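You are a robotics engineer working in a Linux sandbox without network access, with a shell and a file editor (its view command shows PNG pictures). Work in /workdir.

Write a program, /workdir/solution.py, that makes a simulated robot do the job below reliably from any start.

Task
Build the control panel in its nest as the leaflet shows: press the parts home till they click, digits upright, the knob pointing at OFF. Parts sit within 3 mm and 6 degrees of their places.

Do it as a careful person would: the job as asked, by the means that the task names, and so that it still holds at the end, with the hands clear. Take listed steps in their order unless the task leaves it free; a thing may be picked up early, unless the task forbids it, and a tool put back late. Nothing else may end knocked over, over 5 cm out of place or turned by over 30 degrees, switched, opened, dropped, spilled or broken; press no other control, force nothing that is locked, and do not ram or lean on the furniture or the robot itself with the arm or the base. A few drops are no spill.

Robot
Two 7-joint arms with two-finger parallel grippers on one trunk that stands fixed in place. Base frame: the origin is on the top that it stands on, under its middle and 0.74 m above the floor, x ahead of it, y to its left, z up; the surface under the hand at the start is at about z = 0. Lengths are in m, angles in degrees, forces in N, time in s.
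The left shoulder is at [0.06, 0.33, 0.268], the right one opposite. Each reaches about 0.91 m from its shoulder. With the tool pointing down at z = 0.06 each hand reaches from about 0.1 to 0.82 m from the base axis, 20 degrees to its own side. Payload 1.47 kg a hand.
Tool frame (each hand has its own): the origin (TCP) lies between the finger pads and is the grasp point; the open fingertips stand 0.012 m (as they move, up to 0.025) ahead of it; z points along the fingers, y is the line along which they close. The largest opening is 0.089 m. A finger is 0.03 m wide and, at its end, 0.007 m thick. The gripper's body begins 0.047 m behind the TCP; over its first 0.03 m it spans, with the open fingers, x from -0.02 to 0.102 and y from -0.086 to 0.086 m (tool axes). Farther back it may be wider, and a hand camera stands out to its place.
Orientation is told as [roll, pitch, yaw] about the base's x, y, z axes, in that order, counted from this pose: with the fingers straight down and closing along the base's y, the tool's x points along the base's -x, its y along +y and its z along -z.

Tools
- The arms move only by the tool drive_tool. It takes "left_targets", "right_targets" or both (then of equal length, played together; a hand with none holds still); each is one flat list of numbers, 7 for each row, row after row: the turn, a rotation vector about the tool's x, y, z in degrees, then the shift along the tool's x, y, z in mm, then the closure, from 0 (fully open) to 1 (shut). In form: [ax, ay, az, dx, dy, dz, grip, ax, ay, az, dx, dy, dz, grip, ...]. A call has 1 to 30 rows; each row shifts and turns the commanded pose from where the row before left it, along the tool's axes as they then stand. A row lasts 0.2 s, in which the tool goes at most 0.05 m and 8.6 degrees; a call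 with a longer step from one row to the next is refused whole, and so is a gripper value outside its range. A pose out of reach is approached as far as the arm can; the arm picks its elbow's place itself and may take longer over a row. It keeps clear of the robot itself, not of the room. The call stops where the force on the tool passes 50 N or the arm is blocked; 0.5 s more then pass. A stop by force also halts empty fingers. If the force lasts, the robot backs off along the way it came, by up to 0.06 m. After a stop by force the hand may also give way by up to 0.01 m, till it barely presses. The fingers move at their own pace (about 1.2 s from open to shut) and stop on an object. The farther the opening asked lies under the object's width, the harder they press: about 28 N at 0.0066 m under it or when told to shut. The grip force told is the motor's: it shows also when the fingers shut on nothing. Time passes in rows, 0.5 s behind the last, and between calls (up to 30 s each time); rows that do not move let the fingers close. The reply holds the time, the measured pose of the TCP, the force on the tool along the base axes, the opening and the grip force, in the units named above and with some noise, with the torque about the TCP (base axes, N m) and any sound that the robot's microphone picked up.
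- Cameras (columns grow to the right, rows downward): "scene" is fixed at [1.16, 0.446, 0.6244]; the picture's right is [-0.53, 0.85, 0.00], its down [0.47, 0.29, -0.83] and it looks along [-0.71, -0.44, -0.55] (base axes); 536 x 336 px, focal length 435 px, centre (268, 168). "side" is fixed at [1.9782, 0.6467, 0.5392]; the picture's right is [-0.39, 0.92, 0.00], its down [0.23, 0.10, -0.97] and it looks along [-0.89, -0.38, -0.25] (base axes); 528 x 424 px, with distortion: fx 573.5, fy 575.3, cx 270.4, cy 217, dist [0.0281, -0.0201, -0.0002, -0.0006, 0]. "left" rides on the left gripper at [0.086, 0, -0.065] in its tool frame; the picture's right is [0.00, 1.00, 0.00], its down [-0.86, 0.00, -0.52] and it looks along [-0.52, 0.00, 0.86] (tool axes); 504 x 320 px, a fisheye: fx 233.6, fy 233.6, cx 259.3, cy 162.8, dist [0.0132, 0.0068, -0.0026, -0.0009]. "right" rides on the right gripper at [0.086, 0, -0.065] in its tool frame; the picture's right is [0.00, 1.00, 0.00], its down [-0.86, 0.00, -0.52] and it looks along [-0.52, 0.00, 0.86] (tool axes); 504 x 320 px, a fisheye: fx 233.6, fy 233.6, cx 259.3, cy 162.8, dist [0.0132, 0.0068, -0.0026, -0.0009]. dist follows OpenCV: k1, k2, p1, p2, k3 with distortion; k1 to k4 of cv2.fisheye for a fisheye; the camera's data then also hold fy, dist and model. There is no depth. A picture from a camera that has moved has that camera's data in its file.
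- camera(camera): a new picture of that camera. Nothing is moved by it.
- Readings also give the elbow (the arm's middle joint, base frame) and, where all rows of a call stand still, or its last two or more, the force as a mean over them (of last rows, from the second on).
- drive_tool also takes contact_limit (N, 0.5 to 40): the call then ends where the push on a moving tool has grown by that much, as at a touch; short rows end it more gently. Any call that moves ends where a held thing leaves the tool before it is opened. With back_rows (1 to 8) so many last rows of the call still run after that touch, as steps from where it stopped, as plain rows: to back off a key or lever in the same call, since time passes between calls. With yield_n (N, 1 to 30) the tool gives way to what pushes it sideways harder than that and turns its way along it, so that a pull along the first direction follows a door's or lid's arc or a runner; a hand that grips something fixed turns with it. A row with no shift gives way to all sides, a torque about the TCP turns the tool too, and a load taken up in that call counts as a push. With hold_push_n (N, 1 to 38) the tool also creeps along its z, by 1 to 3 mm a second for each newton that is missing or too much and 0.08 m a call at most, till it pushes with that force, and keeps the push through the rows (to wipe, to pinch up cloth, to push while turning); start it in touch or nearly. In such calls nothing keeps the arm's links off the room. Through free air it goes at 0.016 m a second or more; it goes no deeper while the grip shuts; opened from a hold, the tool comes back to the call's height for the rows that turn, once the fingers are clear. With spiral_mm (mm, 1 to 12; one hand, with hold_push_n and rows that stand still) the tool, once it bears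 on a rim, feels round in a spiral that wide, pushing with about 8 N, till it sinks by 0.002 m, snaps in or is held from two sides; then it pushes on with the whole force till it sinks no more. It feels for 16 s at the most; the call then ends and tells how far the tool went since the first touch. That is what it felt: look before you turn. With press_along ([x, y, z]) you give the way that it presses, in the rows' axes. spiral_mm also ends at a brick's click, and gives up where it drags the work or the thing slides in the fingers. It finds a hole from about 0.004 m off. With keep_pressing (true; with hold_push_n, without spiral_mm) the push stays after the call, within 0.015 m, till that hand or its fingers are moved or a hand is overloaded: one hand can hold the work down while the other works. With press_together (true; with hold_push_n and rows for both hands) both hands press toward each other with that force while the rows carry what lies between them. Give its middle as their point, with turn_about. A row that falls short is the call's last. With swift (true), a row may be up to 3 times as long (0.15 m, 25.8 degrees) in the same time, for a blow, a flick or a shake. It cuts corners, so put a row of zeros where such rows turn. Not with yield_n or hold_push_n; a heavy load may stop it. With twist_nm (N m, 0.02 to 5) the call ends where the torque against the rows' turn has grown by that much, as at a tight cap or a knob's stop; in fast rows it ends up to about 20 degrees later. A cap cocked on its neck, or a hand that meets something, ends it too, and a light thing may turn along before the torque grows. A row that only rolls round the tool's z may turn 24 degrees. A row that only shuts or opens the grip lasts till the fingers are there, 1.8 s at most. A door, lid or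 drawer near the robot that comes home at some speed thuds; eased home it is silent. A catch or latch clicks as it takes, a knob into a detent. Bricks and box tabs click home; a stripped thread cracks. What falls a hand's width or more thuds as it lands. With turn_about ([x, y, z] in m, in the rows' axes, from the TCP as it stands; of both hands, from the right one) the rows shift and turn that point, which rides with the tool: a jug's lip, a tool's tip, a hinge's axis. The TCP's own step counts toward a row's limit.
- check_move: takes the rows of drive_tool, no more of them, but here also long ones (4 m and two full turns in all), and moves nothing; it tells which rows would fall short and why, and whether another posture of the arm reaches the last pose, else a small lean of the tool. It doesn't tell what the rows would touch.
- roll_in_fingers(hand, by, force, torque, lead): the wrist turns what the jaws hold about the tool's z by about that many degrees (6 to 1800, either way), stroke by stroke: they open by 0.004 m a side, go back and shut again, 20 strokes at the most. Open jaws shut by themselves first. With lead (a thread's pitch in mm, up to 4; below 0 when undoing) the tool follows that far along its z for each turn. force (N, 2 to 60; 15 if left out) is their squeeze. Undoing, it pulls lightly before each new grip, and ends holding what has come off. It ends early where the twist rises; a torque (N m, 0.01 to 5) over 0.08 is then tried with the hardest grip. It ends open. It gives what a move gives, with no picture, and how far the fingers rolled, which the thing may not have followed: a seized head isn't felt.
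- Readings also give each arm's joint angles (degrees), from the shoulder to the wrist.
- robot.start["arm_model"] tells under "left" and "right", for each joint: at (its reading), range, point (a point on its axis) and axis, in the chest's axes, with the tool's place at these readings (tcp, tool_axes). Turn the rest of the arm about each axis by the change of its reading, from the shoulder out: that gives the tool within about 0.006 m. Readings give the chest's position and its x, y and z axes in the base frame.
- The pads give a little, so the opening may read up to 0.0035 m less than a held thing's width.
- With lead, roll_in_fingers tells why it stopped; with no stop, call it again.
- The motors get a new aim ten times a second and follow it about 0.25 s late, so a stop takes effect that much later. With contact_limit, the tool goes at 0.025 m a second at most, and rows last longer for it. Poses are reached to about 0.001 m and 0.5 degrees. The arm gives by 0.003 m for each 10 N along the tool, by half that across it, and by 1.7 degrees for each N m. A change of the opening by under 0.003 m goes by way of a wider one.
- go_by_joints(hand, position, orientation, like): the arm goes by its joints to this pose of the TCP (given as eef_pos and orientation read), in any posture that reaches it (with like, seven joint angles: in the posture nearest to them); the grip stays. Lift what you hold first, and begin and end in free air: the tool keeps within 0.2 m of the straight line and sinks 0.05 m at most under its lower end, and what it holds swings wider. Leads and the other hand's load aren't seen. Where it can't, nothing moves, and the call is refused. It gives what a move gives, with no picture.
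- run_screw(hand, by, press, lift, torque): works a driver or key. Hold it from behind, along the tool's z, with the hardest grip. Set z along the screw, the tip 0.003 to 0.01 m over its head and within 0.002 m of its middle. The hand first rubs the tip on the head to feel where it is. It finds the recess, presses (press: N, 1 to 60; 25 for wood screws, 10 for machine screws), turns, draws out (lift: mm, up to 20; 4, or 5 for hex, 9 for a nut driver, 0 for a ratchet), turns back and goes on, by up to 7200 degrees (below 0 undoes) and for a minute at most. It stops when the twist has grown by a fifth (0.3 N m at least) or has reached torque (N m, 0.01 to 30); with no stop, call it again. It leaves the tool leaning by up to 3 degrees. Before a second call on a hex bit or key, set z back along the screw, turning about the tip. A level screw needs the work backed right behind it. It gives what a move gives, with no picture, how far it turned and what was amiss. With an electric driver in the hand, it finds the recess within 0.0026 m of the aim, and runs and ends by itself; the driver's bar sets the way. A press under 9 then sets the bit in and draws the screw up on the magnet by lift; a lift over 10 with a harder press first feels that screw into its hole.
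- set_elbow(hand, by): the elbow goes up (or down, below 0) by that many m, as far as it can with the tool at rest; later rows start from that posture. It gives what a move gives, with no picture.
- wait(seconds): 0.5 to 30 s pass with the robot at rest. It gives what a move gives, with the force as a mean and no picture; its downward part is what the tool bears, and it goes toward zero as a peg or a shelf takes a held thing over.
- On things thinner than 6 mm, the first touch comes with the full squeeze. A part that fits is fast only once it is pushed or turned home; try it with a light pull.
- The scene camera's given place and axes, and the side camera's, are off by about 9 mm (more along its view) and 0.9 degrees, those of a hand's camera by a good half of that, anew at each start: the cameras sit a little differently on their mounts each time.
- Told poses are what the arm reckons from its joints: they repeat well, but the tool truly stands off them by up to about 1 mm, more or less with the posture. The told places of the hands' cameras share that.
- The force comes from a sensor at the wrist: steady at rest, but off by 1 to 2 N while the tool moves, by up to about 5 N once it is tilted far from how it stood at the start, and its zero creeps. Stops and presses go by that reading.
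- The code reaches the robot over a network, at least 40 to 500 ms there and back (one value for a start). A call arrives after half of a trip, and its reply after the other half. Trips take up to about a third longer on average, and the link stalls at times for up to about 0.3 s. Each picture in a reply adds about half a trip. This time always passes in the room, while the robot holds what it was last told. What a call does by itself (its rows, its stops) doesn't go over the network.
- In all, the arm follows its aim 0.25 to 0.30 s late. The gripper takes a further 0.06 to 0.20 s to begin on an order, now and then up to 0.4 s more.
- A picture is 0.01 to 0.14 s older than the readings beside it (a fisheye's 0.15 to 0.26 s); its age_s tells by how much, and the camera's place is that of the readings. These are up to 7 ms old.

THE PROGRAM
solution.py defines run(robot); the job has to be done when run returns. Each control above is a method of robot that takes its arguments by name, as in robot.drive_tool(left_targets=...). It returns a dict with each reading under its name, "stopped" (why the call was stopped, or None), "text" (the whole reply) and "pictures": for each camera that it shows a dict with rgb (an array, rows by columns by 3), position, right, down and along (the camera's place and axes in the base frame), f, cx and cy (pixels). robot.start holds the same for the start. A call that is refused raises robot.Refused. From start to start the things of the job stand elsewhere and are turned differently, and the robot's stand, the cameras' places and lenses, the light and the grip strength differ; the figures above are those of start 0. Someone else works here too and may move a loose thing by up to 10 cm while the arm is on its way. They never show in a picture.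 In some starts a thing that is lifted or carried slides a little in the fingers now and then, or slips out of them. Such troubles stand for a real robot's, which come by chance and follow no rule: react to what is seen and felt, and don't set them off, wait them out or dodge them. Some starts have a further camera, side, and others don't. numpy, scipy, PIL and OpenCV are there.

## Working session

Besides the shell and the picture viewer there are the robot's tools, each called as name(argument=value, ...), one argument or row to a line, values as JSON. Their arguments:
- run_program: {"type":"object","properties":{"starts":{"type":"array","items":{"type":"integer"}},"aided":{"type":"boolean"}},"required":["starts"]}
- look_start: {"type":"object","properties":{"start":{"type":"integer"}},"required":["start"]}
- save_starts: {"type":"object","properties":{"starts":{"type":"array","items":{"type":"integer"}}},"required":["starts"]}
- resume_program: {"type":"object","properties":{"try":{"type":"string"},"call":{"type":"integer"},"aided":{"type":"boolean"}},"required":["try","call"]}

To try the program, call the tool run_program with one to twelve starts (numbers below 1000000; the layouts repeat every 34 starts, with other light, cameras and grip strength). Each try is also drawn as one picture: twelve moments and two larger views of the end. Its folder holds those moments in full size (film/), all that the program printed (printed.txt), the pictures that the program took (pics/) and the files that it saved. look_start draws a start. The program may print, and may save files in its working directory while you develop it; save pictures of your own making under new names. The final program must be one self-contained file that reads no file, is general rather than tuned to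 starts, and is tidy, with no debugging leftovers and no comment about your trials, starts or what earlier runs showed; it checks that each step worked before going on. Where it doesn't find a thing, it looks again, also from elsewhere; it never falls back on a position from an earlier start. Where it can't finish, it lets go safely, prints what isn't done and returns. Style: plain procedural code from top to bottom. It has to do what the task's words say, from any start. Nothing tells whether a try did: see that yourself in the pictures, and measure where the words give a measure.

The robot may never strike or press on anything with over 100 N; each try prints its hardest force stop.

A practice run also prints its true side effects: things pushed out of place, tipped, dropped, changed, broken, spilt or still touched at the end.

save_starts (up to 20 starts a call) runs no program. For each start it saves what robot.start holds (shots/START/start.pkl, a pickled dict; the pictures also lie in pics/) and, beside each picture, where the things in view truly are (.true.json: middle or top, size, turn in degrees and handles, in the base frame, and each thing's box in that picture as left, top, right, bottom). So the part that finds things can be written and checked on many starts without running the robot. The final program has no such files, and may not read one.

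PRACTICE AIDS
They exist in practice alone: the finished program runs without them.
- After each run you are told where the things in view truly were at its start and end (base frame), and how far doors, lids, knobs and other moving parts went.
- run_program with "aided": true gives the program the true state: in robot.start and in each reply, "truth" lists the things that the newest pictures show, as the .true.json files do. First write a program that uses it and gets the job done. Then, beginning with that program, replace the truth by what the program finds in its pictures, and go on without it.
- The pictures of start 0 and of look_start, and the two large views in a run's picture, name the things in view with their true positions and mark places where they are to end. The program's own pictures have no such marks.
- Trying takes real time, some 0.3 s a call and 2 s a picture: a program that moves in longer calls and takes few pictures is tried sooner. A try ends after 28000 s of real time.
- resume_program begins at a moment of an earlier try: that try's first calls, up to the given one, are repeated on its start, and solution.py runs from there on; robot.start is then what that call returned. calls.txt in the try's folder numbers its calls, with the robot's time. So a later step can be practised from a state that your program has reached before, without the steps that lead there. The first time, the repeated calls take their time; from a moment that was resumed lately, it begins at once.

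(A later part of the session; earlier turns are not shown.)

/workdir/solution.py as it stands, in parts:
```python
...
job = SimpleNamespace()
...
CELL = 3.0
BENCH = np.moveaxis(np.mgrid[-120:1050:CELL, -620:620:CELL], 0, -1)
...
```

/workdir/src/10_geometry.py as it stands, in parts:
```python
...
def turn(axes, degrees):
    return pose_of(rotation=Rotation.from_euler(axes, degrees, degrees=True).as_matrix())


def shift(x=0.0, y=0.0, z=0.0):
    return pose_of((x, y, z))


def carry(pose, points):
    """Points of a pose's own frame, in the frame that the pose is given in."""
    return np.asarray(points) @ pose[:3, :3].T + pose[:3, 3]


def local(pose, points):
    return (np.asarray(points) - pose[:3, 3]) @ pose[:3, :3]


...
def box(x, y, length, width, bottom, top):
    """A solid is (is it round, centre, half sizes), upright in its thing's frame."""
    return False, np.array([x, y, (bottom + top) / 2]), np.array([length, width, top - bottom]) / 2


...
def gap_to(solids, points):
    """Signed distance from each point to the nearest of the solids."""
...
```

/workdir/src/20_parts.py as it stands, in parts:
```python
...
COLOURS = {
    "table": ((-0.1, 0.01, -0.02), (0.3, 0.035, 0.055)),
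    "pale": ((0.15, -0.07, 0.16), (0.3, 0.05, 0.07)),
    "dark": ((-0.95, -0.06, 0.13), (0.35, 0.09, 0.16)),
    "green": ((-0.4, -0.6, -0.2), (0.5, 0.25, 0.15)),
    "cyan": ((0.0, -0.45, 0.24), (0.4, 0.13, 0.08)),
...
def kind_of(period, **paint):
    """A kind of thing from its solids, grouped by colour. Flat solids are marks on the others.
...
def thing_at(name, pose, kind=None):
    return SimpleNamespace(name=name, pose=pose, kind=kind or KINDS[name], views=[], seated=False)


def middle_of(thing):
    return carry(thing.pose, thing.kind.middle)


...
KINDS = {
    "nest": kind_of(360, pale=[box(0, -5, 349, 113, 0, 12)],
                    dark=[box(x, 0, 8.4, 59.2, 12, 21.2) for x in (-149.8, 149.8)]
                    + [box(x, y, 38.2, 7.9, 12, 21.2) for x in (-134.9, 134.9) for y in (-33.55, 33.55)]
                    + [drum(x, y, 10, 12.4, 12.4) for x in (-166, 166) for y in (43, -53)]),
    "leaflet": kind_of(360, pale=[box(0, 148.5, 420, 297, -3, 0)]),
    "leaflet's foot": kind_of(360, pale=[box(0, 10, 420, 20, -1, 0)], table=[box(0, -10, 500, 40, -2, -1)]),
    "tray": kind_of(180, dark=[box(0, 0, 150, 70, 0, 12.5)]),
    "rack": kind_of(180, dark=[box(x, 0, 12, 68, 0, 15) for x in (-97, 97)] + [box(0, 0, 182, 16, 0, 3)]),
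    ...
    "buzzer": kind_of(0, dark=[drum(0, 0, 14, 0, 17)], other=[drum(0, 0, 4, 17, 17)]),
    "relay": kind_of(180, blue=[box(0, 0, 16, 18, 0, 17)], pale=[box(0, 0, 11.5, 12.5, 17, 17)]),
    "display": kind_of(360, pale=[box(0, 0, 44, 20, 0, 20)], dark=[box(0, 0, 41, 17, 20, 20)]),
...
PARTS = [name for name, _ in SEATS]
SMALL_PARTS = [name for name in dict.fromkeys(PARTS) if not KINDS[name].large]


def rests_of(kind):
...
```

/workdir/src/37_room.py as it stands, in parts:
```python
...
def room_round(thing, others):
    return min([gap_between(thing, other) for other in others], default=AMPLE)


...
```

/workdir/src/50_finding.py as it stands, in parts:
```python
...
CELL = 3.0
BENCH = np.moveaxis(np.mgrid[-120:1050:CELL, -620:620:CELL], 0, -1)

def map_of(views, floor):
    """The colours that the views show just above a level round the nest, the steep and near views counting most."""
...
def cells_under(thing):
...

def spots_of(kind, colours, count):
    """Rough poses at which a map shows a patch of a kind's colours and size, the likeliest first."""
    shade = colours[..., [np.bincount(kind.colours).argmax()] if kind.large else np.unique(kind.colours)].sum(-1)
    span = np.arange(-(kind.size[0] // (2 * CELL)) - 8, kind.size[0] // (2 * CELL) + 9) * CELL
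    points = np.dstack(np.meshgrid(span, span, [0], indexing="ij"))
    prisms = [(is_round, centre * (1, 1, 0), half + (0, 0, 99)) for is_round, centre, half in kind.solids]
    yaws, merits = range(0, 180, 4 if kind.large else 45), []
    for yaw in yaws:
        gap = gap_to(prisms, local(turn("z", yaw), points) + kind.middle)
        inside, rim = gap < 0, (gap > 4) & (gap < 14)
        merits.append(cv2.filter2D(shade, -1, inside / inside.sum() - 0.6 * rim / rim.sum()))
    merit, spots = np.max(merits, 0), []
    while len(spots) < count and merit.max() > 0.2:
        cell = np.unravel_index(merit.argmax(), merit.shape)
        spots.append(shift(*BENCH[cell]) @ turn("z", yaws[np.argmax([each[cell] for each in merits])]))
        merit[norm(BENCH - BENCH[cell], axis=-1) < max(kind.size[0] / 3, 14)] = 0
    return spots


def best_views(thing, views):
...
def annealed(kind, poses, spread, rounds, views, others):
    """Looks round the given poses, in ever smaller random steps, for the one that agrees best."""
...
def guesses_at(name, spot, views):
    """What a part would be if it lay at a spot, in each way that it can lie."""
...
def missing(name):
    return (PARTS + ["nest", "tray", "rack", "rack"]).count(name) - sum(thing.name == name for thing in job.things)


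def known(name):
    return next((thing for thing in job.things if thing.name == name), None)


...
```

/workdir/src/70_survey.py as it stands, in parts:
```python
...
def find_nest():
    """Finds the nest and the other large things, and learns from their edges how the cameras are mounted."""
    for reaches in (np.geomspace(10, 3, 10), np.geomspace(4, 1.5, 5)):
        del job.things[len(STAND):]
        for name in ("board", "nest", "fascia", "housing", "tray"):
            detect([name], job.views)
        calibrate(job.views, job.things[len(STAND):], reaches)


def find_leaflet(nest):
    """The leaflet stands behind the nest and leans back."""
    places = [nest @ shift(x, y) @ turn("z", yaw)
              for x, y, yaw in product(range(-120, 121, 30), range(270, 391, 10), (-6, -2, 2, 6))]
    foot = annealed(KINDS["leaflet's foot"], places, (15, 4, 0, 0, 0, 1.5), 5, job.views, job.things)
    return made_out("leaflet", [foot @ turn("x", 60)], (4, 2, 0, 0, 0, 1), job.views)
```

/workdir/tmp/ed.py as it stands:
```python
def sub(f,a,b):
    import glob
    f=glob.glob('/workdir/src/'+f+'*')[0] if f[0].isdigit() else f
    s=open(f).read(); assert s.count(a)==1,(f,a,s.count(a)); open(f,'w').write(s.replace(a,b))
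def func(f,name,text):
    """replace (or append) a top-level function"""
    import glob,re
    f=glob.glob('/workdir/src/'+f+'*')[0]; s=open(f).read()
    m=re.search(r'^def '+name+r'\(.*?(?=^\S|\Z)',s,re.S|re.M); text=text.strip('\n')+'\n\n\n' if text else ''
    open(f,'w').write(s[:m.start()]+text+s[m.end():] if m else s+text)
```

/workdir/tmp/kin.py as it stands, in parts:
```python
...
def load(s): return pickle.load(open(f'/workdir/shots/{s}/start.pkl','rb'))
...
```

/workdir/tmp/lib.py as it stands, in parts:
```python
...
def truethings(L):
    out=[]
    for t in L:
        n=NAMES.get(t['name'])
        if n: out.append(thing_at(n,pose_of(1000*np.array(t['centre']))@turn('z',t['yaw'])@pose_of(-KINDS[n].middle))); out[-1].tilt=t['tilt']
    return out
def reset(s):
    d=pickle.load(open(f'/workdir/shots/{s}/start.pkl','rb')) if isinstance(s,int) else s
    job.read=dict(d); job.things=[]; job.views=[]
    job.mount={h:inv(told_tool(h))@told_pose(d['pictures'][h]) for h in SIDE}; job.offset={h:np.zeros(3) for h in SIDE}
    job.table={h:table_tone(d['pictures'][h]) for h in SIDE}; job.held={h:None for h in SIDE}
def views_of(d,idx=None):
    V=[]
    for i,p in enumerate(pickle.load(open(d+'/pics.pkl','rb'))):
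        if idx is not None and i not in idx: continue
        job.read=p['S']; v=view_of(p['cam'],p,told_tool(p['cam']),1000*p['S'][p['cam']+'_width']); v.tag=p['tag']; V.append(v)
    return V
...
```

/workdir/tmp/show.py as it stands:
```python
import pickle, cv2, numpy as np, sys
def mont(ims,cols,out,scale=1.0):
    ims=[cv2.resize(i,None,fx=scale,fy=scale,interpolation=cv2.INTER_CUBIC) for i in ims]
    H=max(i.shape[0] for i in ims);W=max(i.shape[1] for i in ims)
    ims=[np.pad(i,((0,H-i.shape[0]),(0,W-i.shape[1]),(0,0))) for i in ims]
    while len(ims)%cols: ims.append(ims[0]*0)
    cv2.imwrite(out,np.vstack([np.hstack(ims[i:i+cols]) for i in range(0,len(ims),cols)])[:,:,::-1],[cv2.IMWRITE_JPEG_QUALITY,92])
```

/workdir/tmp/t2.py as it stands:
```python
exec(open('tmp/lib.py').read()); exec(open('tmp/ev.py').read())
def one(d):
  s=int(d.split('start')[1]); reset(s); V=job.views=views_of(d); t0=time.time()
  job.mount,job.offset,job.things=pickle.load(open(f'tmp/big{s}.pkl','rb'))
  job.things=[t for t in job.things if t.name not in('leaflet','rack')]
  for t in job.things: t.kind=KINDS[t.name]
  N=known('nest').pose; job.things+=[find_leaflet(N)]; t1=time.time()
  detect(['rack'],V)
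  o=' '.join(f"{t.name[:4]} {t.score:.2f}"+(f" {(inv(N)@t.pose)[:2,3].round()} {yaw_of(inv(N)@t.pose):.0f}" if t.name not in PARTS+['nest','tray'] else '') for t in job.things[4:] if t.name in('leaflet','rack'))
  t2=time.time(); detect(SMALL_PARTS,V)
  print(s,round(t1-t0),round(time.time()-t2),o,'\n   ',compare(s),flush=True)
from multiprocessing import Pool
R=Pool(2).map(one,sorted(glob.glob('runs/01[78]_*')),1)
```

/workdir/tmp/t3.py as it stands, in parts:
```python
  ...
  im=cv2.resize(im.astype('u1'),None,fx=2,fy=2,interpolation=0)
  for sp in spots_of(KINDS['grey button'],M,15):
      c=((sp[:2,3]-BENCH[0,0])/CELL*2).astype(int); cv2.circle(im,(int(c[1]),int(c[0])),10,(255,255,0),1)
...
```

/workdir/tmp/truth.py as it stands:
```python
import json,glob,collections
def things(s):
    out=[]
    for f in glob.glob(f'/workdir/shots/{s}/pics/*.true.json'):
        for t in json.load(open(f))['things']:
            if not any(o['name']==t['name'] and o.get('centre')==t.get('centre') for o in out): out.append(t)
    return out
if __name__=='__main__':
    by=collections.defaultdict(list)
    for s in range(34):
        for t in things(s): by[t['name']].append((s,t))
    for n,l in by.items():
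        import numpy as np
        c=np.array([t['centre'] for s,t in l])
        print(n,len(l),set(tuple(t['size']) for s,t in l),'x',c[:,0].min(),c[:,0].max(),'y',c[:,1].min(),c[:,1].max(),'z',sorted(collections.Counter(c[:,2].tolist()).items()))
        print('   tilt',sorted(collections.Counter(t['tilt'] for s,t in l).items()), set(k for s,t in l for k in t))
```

View /workdir/tmp/a.jpg

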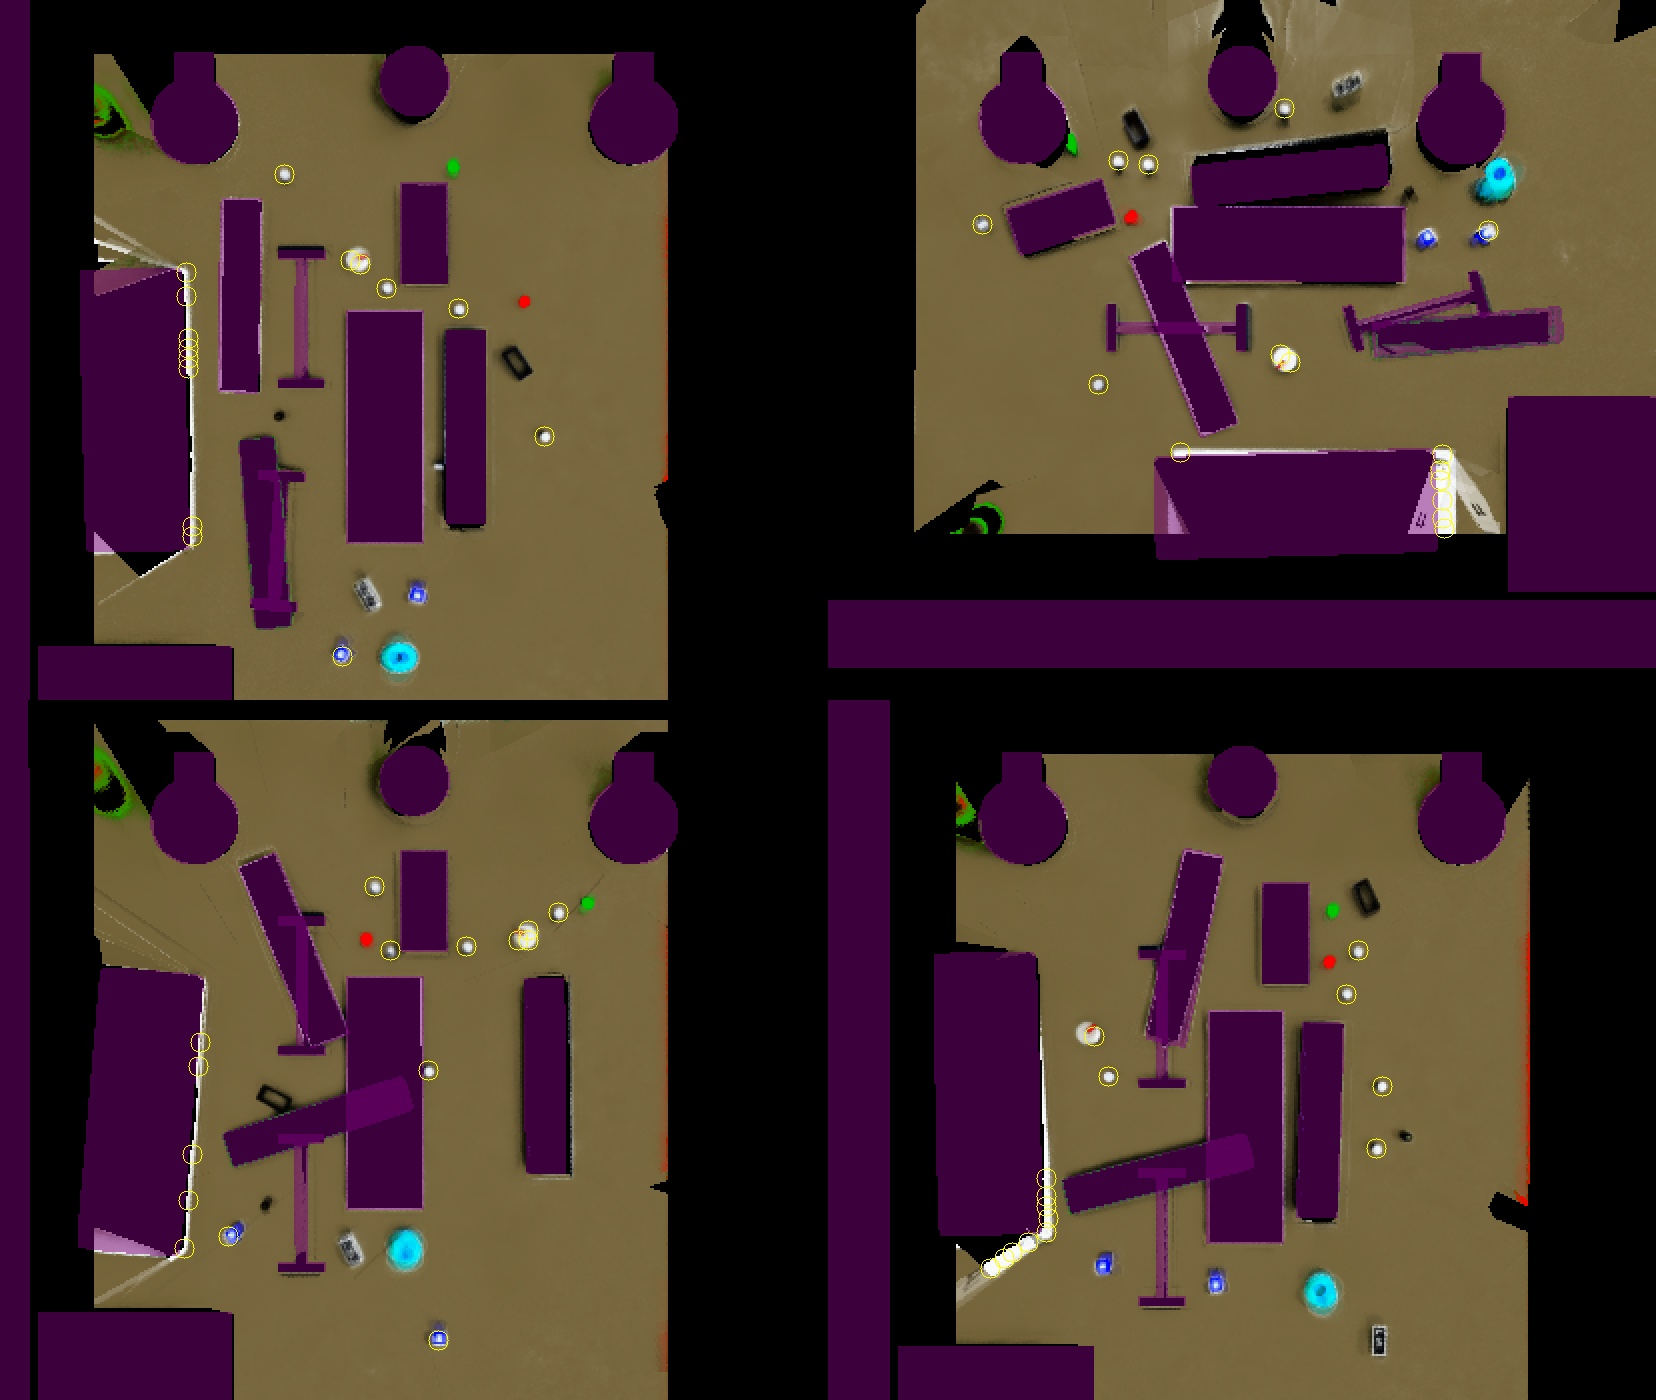

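```bash
cd /workdir && cat > tmp/p.py <<'EOF'
exec(open('tmp/ed.py').read())
sub('20','''    "leaflet": kind_of(360, pale=[box(0, 148.5, 420, 297, -3, 0)]),
    "leaflet's foot": kind_of(360, pale=[box(0, 10, 420, 20, -1, 0)], table=[box(0, -10, 500, 40, -2, -1)]),
''','''    "leaflet": kind_of(360, pale=[box(0, 150, 450, 310, -5, 5)]),
    "leaflet's foot": kind_of(360, pale=[box(0, 8, 420, 16, -1, 0)],
                              table=[box(0, -8, 420, 16, -1, 0)] + [box(x, 8, 50, 16, -1, 0) for x in (-235, 235)]),
''')
sub('20','blue=[box(0, 0, 16, 18, 0, 17)], pale=','blue=[box(0, 0, 16, 18, 0, 17)], other=')
func('70','find_leaflet','''
def find_leaflet(nest):
    """The leaflet stands behind the nest and leans back."""
    places = [nest @ shift(x, y) @ turn("z", yaw)
              for x, y, yaw in product(range(-120, 121, 30), range(270, 391, 10), (-6, -2, 2, 6))]
    foot = annealed(KINDS["leaflet's foot"], places, (20, 4, 0, 0, 0, 1.5), 6, job.views, job.things)
    return thing_at("leaflet", foot @ turn("x", 60))
''')
func('50','spots_of','''
def spots_of(kind, colours, count):
    """Merits and rough poses of the patches on a map that have a kind's colours and size, the best first."""
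    shade = colours[..., [np.bincount(kind.colours).argmax()] if kind.large else np.unique(kind.colours)].sum(-1)
    span = np.arange(-(kind.size[0] // (2 * CELL)) - 8, kind.size[0] // (2 * CELL) + 9) * CELL
    points = np.dstack(np.meshgrid(span, span, [0], indexing="ij"))
    prisms = [(is_round, centre * (1, 1, 0), half + (0, 0, 99)) for is_round, centre, half in kind.solids]
    yaws, merits = range(0, 180, 4 if kind.large else 30), []
    for yaw in yaws:
        gap = gap_to(prisms, local(turn("z", yaw), points) + kind.middle)
        inside, rim = gap < 0, (gap > 4) & (gap < 14)
        merits.append(cv2.filter2D(shade, -1, inside / inside.sum() - (0.6 if kind.large else 1.5) * rim / rim.sum()))
    merit, spots = np.max(merits, 0), []
    while len(spots) < count and merit.max() > 0.2:
        cell = np.unravel_index(merit.argmax(), merit.shape)
        spots.append((merit[cell], shift(*BENCH[cell]) @ turn("z", yaws[np.argmax([each[cell] for each in merits])])))
        merit[norm(BENCH - BENCH[cell], axis=-1) < max(kind.size[0] / 3, 14)] = 0
    return spots
''')
func('50','detect','''
def detect(names, floor=0):
    """Adds those of the named things that are missing and that the views show lying on this level."""
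    names = [name for name in names if missing(name)]
    if not names:
        return
    large, colours = KINDS[names[0]].large, map_of(job.views, floor)
    for thing in job.things:
        if large and thing.name in ("board", "fascia"):
            colours[cells_under(thing)] = 0.5
        elif carry(thing.pose, thing.kind.solids[0][1])[2] > floor:
            colours[cells_under(thing)] = 0.5 * (names[0] in ("board", "fascia"))
    guesses = [(guess.score + merit * (not large) + (name in GAUDY), guess) for name in names
               for merit, spot in spots_of(KINDS[name], colours, missing(name) + 2)
               for guess in guesses_at(name, shift(z=floor) @ spot, job.views)]
    first = len(job.things) * large
    for _, guess in sorted(guesses, key=lambda pair: -pair[0]):
        if guess.score > 0.45 and missing(guess.name) and room_round(guess, job.things[first:]) > (0 if large else -2.5):
            guess.rank = _
            job.things.append(guess)
''')
sub('20','''if not KINDS[name].large]
''','''if not KINDS[name].large]
GAUDY = ("relay", "ring", "green button", "red button")
''')
sub('70','detect([name], job.views)','detect([name])')
EOF
python tmp/p.py; sed -i "s/detect(\['rack'\],V)/detect(['rack'])/; s/detect(SMALL_PARTS,V)/detect(SMALL_PARTS)/; s/in('leaflet','rack'))$/in('rack',))/" tmp/t2.py
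cat > tmp/ev.py <<'EOF'
def compare(s,T=None):
    T=T or truethings(TR.things(s)); o=[]; used=[]
    for t in T:
        c=[g for g in job.things if g.name==t.name]; g=min(c,key=lambda g:norm(middle_of(g)-middle_of(t)),default=None)
        e=norm(middle_of(g)-middle_of(t)) if g else 99
        if e>11: o.append(f"MISS {t.name} {middle_of(t)[:2]}"); continue
        used.append(g)
        if e>4 or getattr(g,'rank',9)<1.1: o.append(f"{t.name} {getattr(g,'rank',0):.2f} e{e:.1f}")
    return o+[f"+{g.name} {g.rank:.2f} {middle_of(g)[:2].round()}" for g in job.things if g.name in PARTS and not any(g is u for u in used)]
EOF
python tmp/t2.py | cut -c1-400
```

```text
8 4 14 rack 0.74 [163. 120.] 180 rack 0.63 [-175.  151.] -158 
    ['MISS display [753.  14.]', 'MISS grey button [ 77. -29.]', '+display 1.22 [ 672. -392.]', '+grey button 1.16 [ 275. -382.]', '+knob 1.14 [ 128. -105.]']
22 4 17 rack 0.78 [162. 120.] -180 rack 0.46 [-171.  154.] -2 
    ['MISS grey button [580.  39.]', '+knob 1.29 [269. -85.]', '+grey button 1.15 [ 287. -351.]']
10 6 14 rack 0.71 [162. 119.] 180 rack 0.66 [-164.  120.] 180 
    ['MISS grey button [256. -36.]', '+knob 1.28 [234. 166.]', '+grey button 1.13 [ 310. -324.]']
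16 4 14 rack 0.69 [-184.  125.] -178 rack 0.52 [  75. -193.] -170 
    ['MISS buzzer [387. 304.]', '+buzzer 1.37 [497.   4.]', '+knob 1.18 [ 553. -232.]']
21 4 14 rack 0.82 [162. 120.] -180 rack 0.73 [-179.  129.] -173 
    ['green button 2.54 e4.1', '+knob 0.98 [ 558. -402.]']
24 4 13 rack 0.78 [121. 137.] -12 rack 0.78 [-164.  120.] 180 
    ['MISS display [ 617. -311.]', '+display 1.22 [ 661. -455.]', '+knob 1.09 [170. -98.]']
26 5 15 rack 0.72 [167. 120.] 180 rack 0.71 [-192.   96.] -164 
    ['MISS display [ 13. 156.]', 'MISS grey button [48. 63.]', 'window 1.42 e4.0', '+knob 1.57 [418.  64.]', '+grey button 1.25 [563. -95.]', '+display 1.10 [562. 290.]']
28 4 14 rack 0.75 [162. 120.] 180 rack 0.68 [-167.  120.] 180 
    ['+knob 1.14 [ 379. -230.]']
33 4 14 rack 0.80 [162. 120.] 180 
    ['+knob 1.13 [167. -27.]']multiprocessing.pool.RemoteTraceback: 
"""
Traceback (most recent call last):
  File "/workdir/tmp/t2.py", line 11, in one
    print(s,round(t1-t0),round(time.time()-t2),o,'\n   ',compare(s),flush=True)
                                                         ~~~~~~~^^^
  File "<string>", line 9, in compare
AttributeError: 'types.SimpleNamespace' object has no attribute 'rank'
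"""

The above exception was the direct cause of the following exception:

Traceback (most recent call last):
  File "/workdir/tmp/t2.py", line 13, in <module>
    R=Pool(2).map(one,sorted(glob.glob('runs/01[78]_*')),1)
AttributeError: 'types.SimpleNamespace' object has no attribute 'rank'
```

```bash
cd /workdir && cat > tmp/t3.py <<'EOF'
exec(open('tmp/lib.py').read()); exec(open('tmp/ev.py').read())
ims=[]
for d in ('runs/017_start8','runs/018_start21','runs/018_start10','runs/018_start16'):
  s=int(d.split('start')[1]); reset(s); V=job.views=views_of(d); t0=time.time()
  job.mount,job.offset,job.things=pickle.load(open(f'tmp/big{s}.pkl','rb'))
  job.things=[t for t in job.things if t.name not in('leaflet',)]
  for t in job.things: t.kind=KINDS[t.name]
  N=known('nest').pose; job.things+=[find_leaflet(N)]
  M=map_of(V,0); im=np.clip(M@np.array([(120,100,60),(255,255,255),(0,0,0),(0,200,0),(0,255,255),(0,0,255),(255,0,0)]),0,255)
  for t in job.things: 
      u=cells_under(t); M[u]=0; im[u]=im[u]*0.5+(60,0,60)
  im=cv2.resize(im.astype('u1'),None,fx=1.5,fy=1.5,interpolation=1)
  for n,col in (('grey button',(255,255,0)),('knob',(255,0,0)),('display',(0,255,0))):
    o=[]
    for m,sp in spots_of(KINDS[n],M,missing(n)+2):
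      c=((sp[:2,3]-BENCH[0,0])/CELL*1.5).astype(int); cv2.circle(im,(int(c[1]),int(c[0])),6+len(n)%7*2,col,1)
      o.append(f"{sp[:2,3]} {m:.2f}/{max(g.score for g in guesses_at(n,sp,V)):.2f}")
    print(s,n,*o)
  ims.append(im[:500])
cv2.imwrite('tmp/a.jpg',np.vstack([np.hstack(ims[:2]),np.hstack(ims[2:])])[...,::-1])
EOF
python tmp/t3.py
```

```text
8 grey button [357.  64.] 0.73/0.70 [207. -59.] 0.70/0.64 [342.  22.] 0.69/0.68 [312. 151.] 0.68/0.66 [ 270. -377.] 0.63/0.56 [894. -95.] 0.60/0.57 [ 78. -29.] 0.59/0.55
8 knob [ 126. -104.] 0.57/0.57 [ 666. -461.] 0.54/0.51 [ 279. -374.] 0.39/0.51
8 display [ 285. -374.] 0.65/0.55 [ 672. -389.] 0.63/0.60 [756.  16.] 0.55/0.68
21 grey button [459.  70.] 0.79/0.69 [369. 208.] 0.75/0.59 [204. 211.] 0.73/0.57 [243.  79.] 0.70/0.67 [132. 151.] 0.69/0.57 [ 168. -323.] 0.64/0.51 [552. 307.] 0.63/0.62
21 knob [ 57. -86.] 0.65/0.45 [ 561. -413.] 0.52/0.51 [ 180. -320.] 0.35/0.52
21 display [ 447. -167.] 0.80/0.68 [ 183. -320.] 0.56/0.55 [ 564. -419.] 0.50/0.53
10 grey button [198. 217.] 0.72/0.55 [435.  22.] 0.72/0.61 [249.  79.] 0.71/0.64 [159. -59.] 0.68/0.61 [ 306. -320.] 0.63/0.54 [ 495. -332.] 0.49/0.58 [255. -35.] 0.49/0.39
10 knob [234. 169.] 0.66/0.60 [ 696. -464.] 0.47/0.51 [ 699. -356.] 0.39/0.59
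10 display [ 696. -458.] 0.69/0.53 [702. -95.] 0.65/0.58 [ 318. -320.] 0.54/0.53
16 grey button [ 360. -188.] 0.74/0.66 [ 579. -161.] 0.73/0.67 [582. -68.] 0.73/0.67 [ 360. -323.] 0.72/0.64 [660. 361.] 0.68/0.52 [252. -95.] 0.67/0.65 [675. -41.] 0.64/0.58
16 knob [ 555. -233.] 0.59/0.59 [672. -32.] 0.39/0.53 [660. 352.] 0.35/0.49
16 display [567. -17.] 0.75/0.66 [672. -29.] 0.65/0.58 [672. -14.] 0.58/0.55
```

View /workdir/tmp/a.jpg

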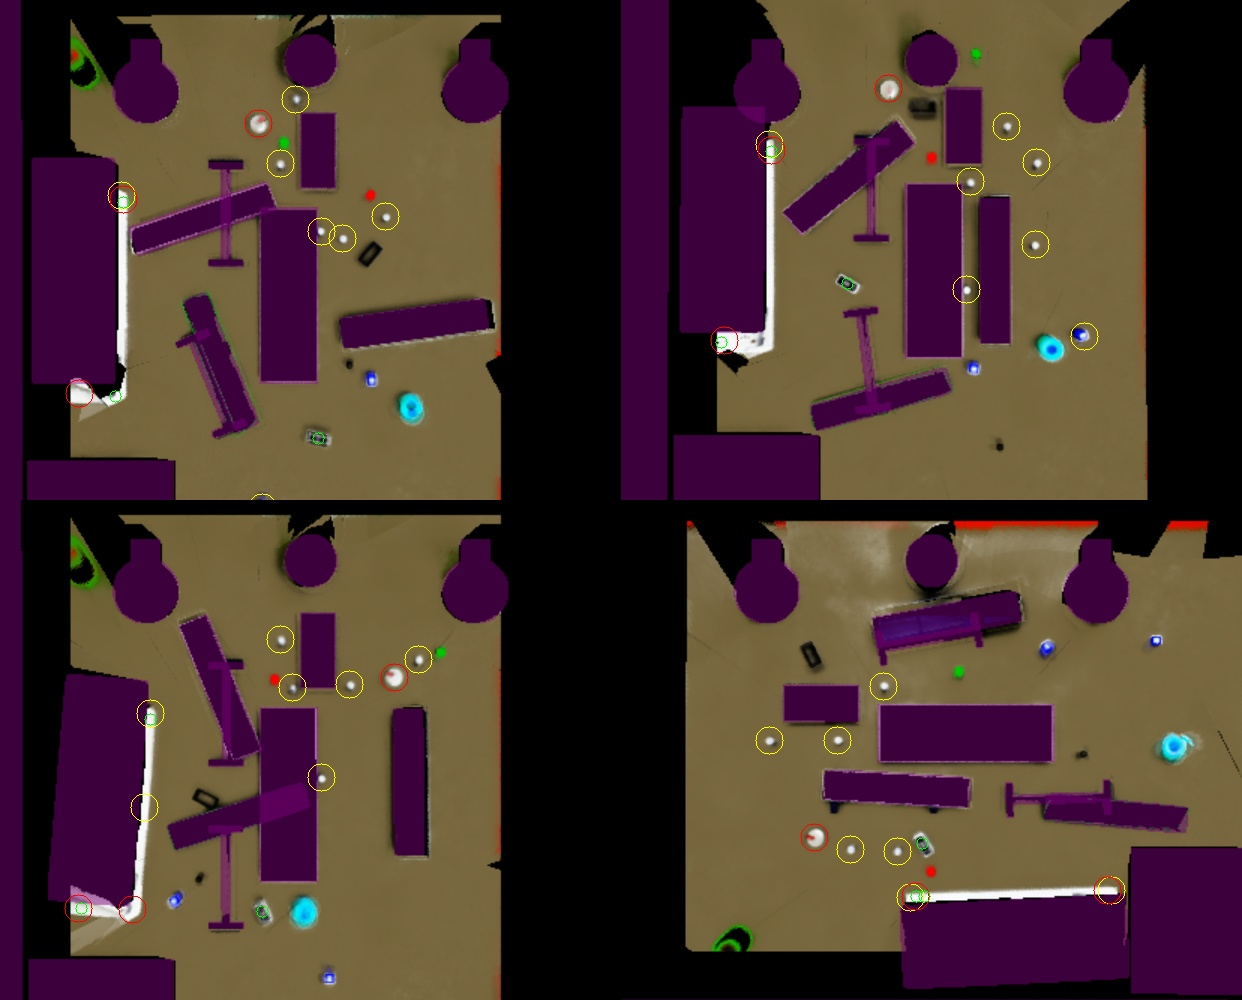

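```bash
cd /workdir && cat > tmp/p.py <<'EOF'
exec(open('tmp/ed.py').read())
sub('20','''    "leaflet's foot": kind_of(360, pale=[box(0, 8, 420, 16, -1, 0)],
                              table=[box(0, -8, 420, 16, -1, 0)] + [box(x, 8, 50, 16, -1, 0) for x in (-235, 235)]),
''','')
func('70','find_leaflet','''
def find_leaflet(nest):
    """The leaflet stands behind the nest and leans back. Its foot is the front of a wide pale patch."""
    pale = map_of(job.views, -14)[..., list(COLOURS).index("pale")]
    strip = np.array(list(product(range(-255, 256, 10), range(-15, 16, 6), [0])))
    signs = np.where((np.abs(strip[:, 0]) < 210) & (strip[:, 1] > 0), 1, -1)
    feet = [nest @ shift(x, y) @ turn("z", yaw)
            for x, y, yaw in product(range(-150, 151, 10), range(250, 410, 4), np.arange(-9, 9.1, 1.5))]
    merits = [signs @ pale[tuple(np.int32((carry(foot, strip)[:, :2] - BENCH[0, 0]) / CELL + 0.5).T)] for foot in feet]
    return thing_at("leaflet", feet[np.argmax(merits)] @ turn("x", 60))
''')
func('50','detect','''
def detect(names, floor=0):
    """Adds those of the named things that are missing and that the views show lying on this level."""
    names = [name for name in names if missing(name)]
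    if not names:
        return
    large, colours = KINDS[names[0]].large, map_of(job.views, floor)
    for thing in job.things:
        if large and thing.name in PERCHED:
            colours[cells_under(thing)] = 0.5
        elif carry(thing.pose, thing.kind.solids[0][1])[2] > floor:
            colours[cells_under(thing)] = 0.5 * (names[0] in PERCHED)
    guesses = [(guess.score + (0.4 if large else merit), guess) for name in names
               for merit, spot in spots_of(KINDS[name], colours, missing(name) + 3)
               for guess in guesses_at(name, shift(z=floor) @ spot, job.views)]
    for merit, guess in sorted(guesses, key=lambda pair: -pair[0] - (pair[1].name in GAUDY)):
        others = [thing for thing in job.things if not large or guess.name == "rack" and thing.name not in PERCHED]
        if merit > 0.85 and missing(guess.name) and room_round(guess, others) > -2.5:
            guess.rank = merit
            job.things.append(guess)
''')
sub('20','''GAUDY =''','''PERCHED = ("board", "fascia")
GAUDY =''')
sub('50','-620:620','-720:720')
EOF
python tmp/p.py; sed -i 's/{g.rank:.2f}/{getattr(g,"rank",0):.2f}/' tmp/ev.py; python tmp/t2.py | cut -c1-400
```

```text
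8 2 16 rack 0.73 [168. 120.] 180 rack 0.63 [-175.  150.] -158 
    ['relay 0.92 e1.2', '+knob 1.13 [ 128. -105.]']
22 2 16 rack 0.78 [162. 120.] 180 rack 0.46 [-170.  155.] -4 
    ['relay 0.99 e0.8', 'relay 1.01 e0.8', 'MISS grey button [580.  39.]', '+knob 1.29 [269. -86.]']
10 1 16 rack 0.69 [162. 119.] 180 rack 0.65 [-164.  120.] 180 
    ['relay 0.99 e0.6', 'grey button 0.92 e1.8', 'green button 1.63 e6.3', '+knob 1.27 [234. 166.]']
9 1 18 rack 0.77 [162. 120.] 180 rack 0.73 [-163.  120.] 180 
    ['MISS housing [743. 180.]', 'relay 1.09 e1.2', 'relay 1.04 e0.6', '+housing 0.00 [753. 174.]', '+knob 1.08 [ 176. -150.]']
21 1 15 rack 0.81 [162. 120.] -180 rack 0.73 [-179.  129.] -173 
    ['relay 1.07 e1.7', '+knob 1.08 [ 59. -86.]']
16 1 18 rack 0.69 [-184.  125.] -178 rack 0.51 [167. 122.] 177 
    ['relay 0.91 e0.8', '+knob 1.17 [ 553. -232.]']
24 1 16 rack 0.80 [-164.  120.] 180 rack 0.78 [121. 137.] -12 
    ['+knob 1.10 [170. -98.]']
26 1 18 rack 0.72 [168. 120.] 180 rack 0.70 [-192.   95.] -164 
    ['relay 1.07 e0.5', 'display 0.96 e0.4', 'MISS buzzer [166. 250.]', 'window 1.38 e4.5', '+knob 1.55 [418.  64.]', '+buzzer 1.21 [ 674. -413.]']
28 1 17 rack 0.75 [162. 120.] 180 rack 0.70 [-165.  120.] -180 
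    ['relay 1.09 e0.7', '+knob 1.14 [ 379. -230.]']
33 1 17 rack 0.79 [162. 120.] 180 
    ['relay 1.07 e1.2', '+knob 1.12 [167. -27.]']
```

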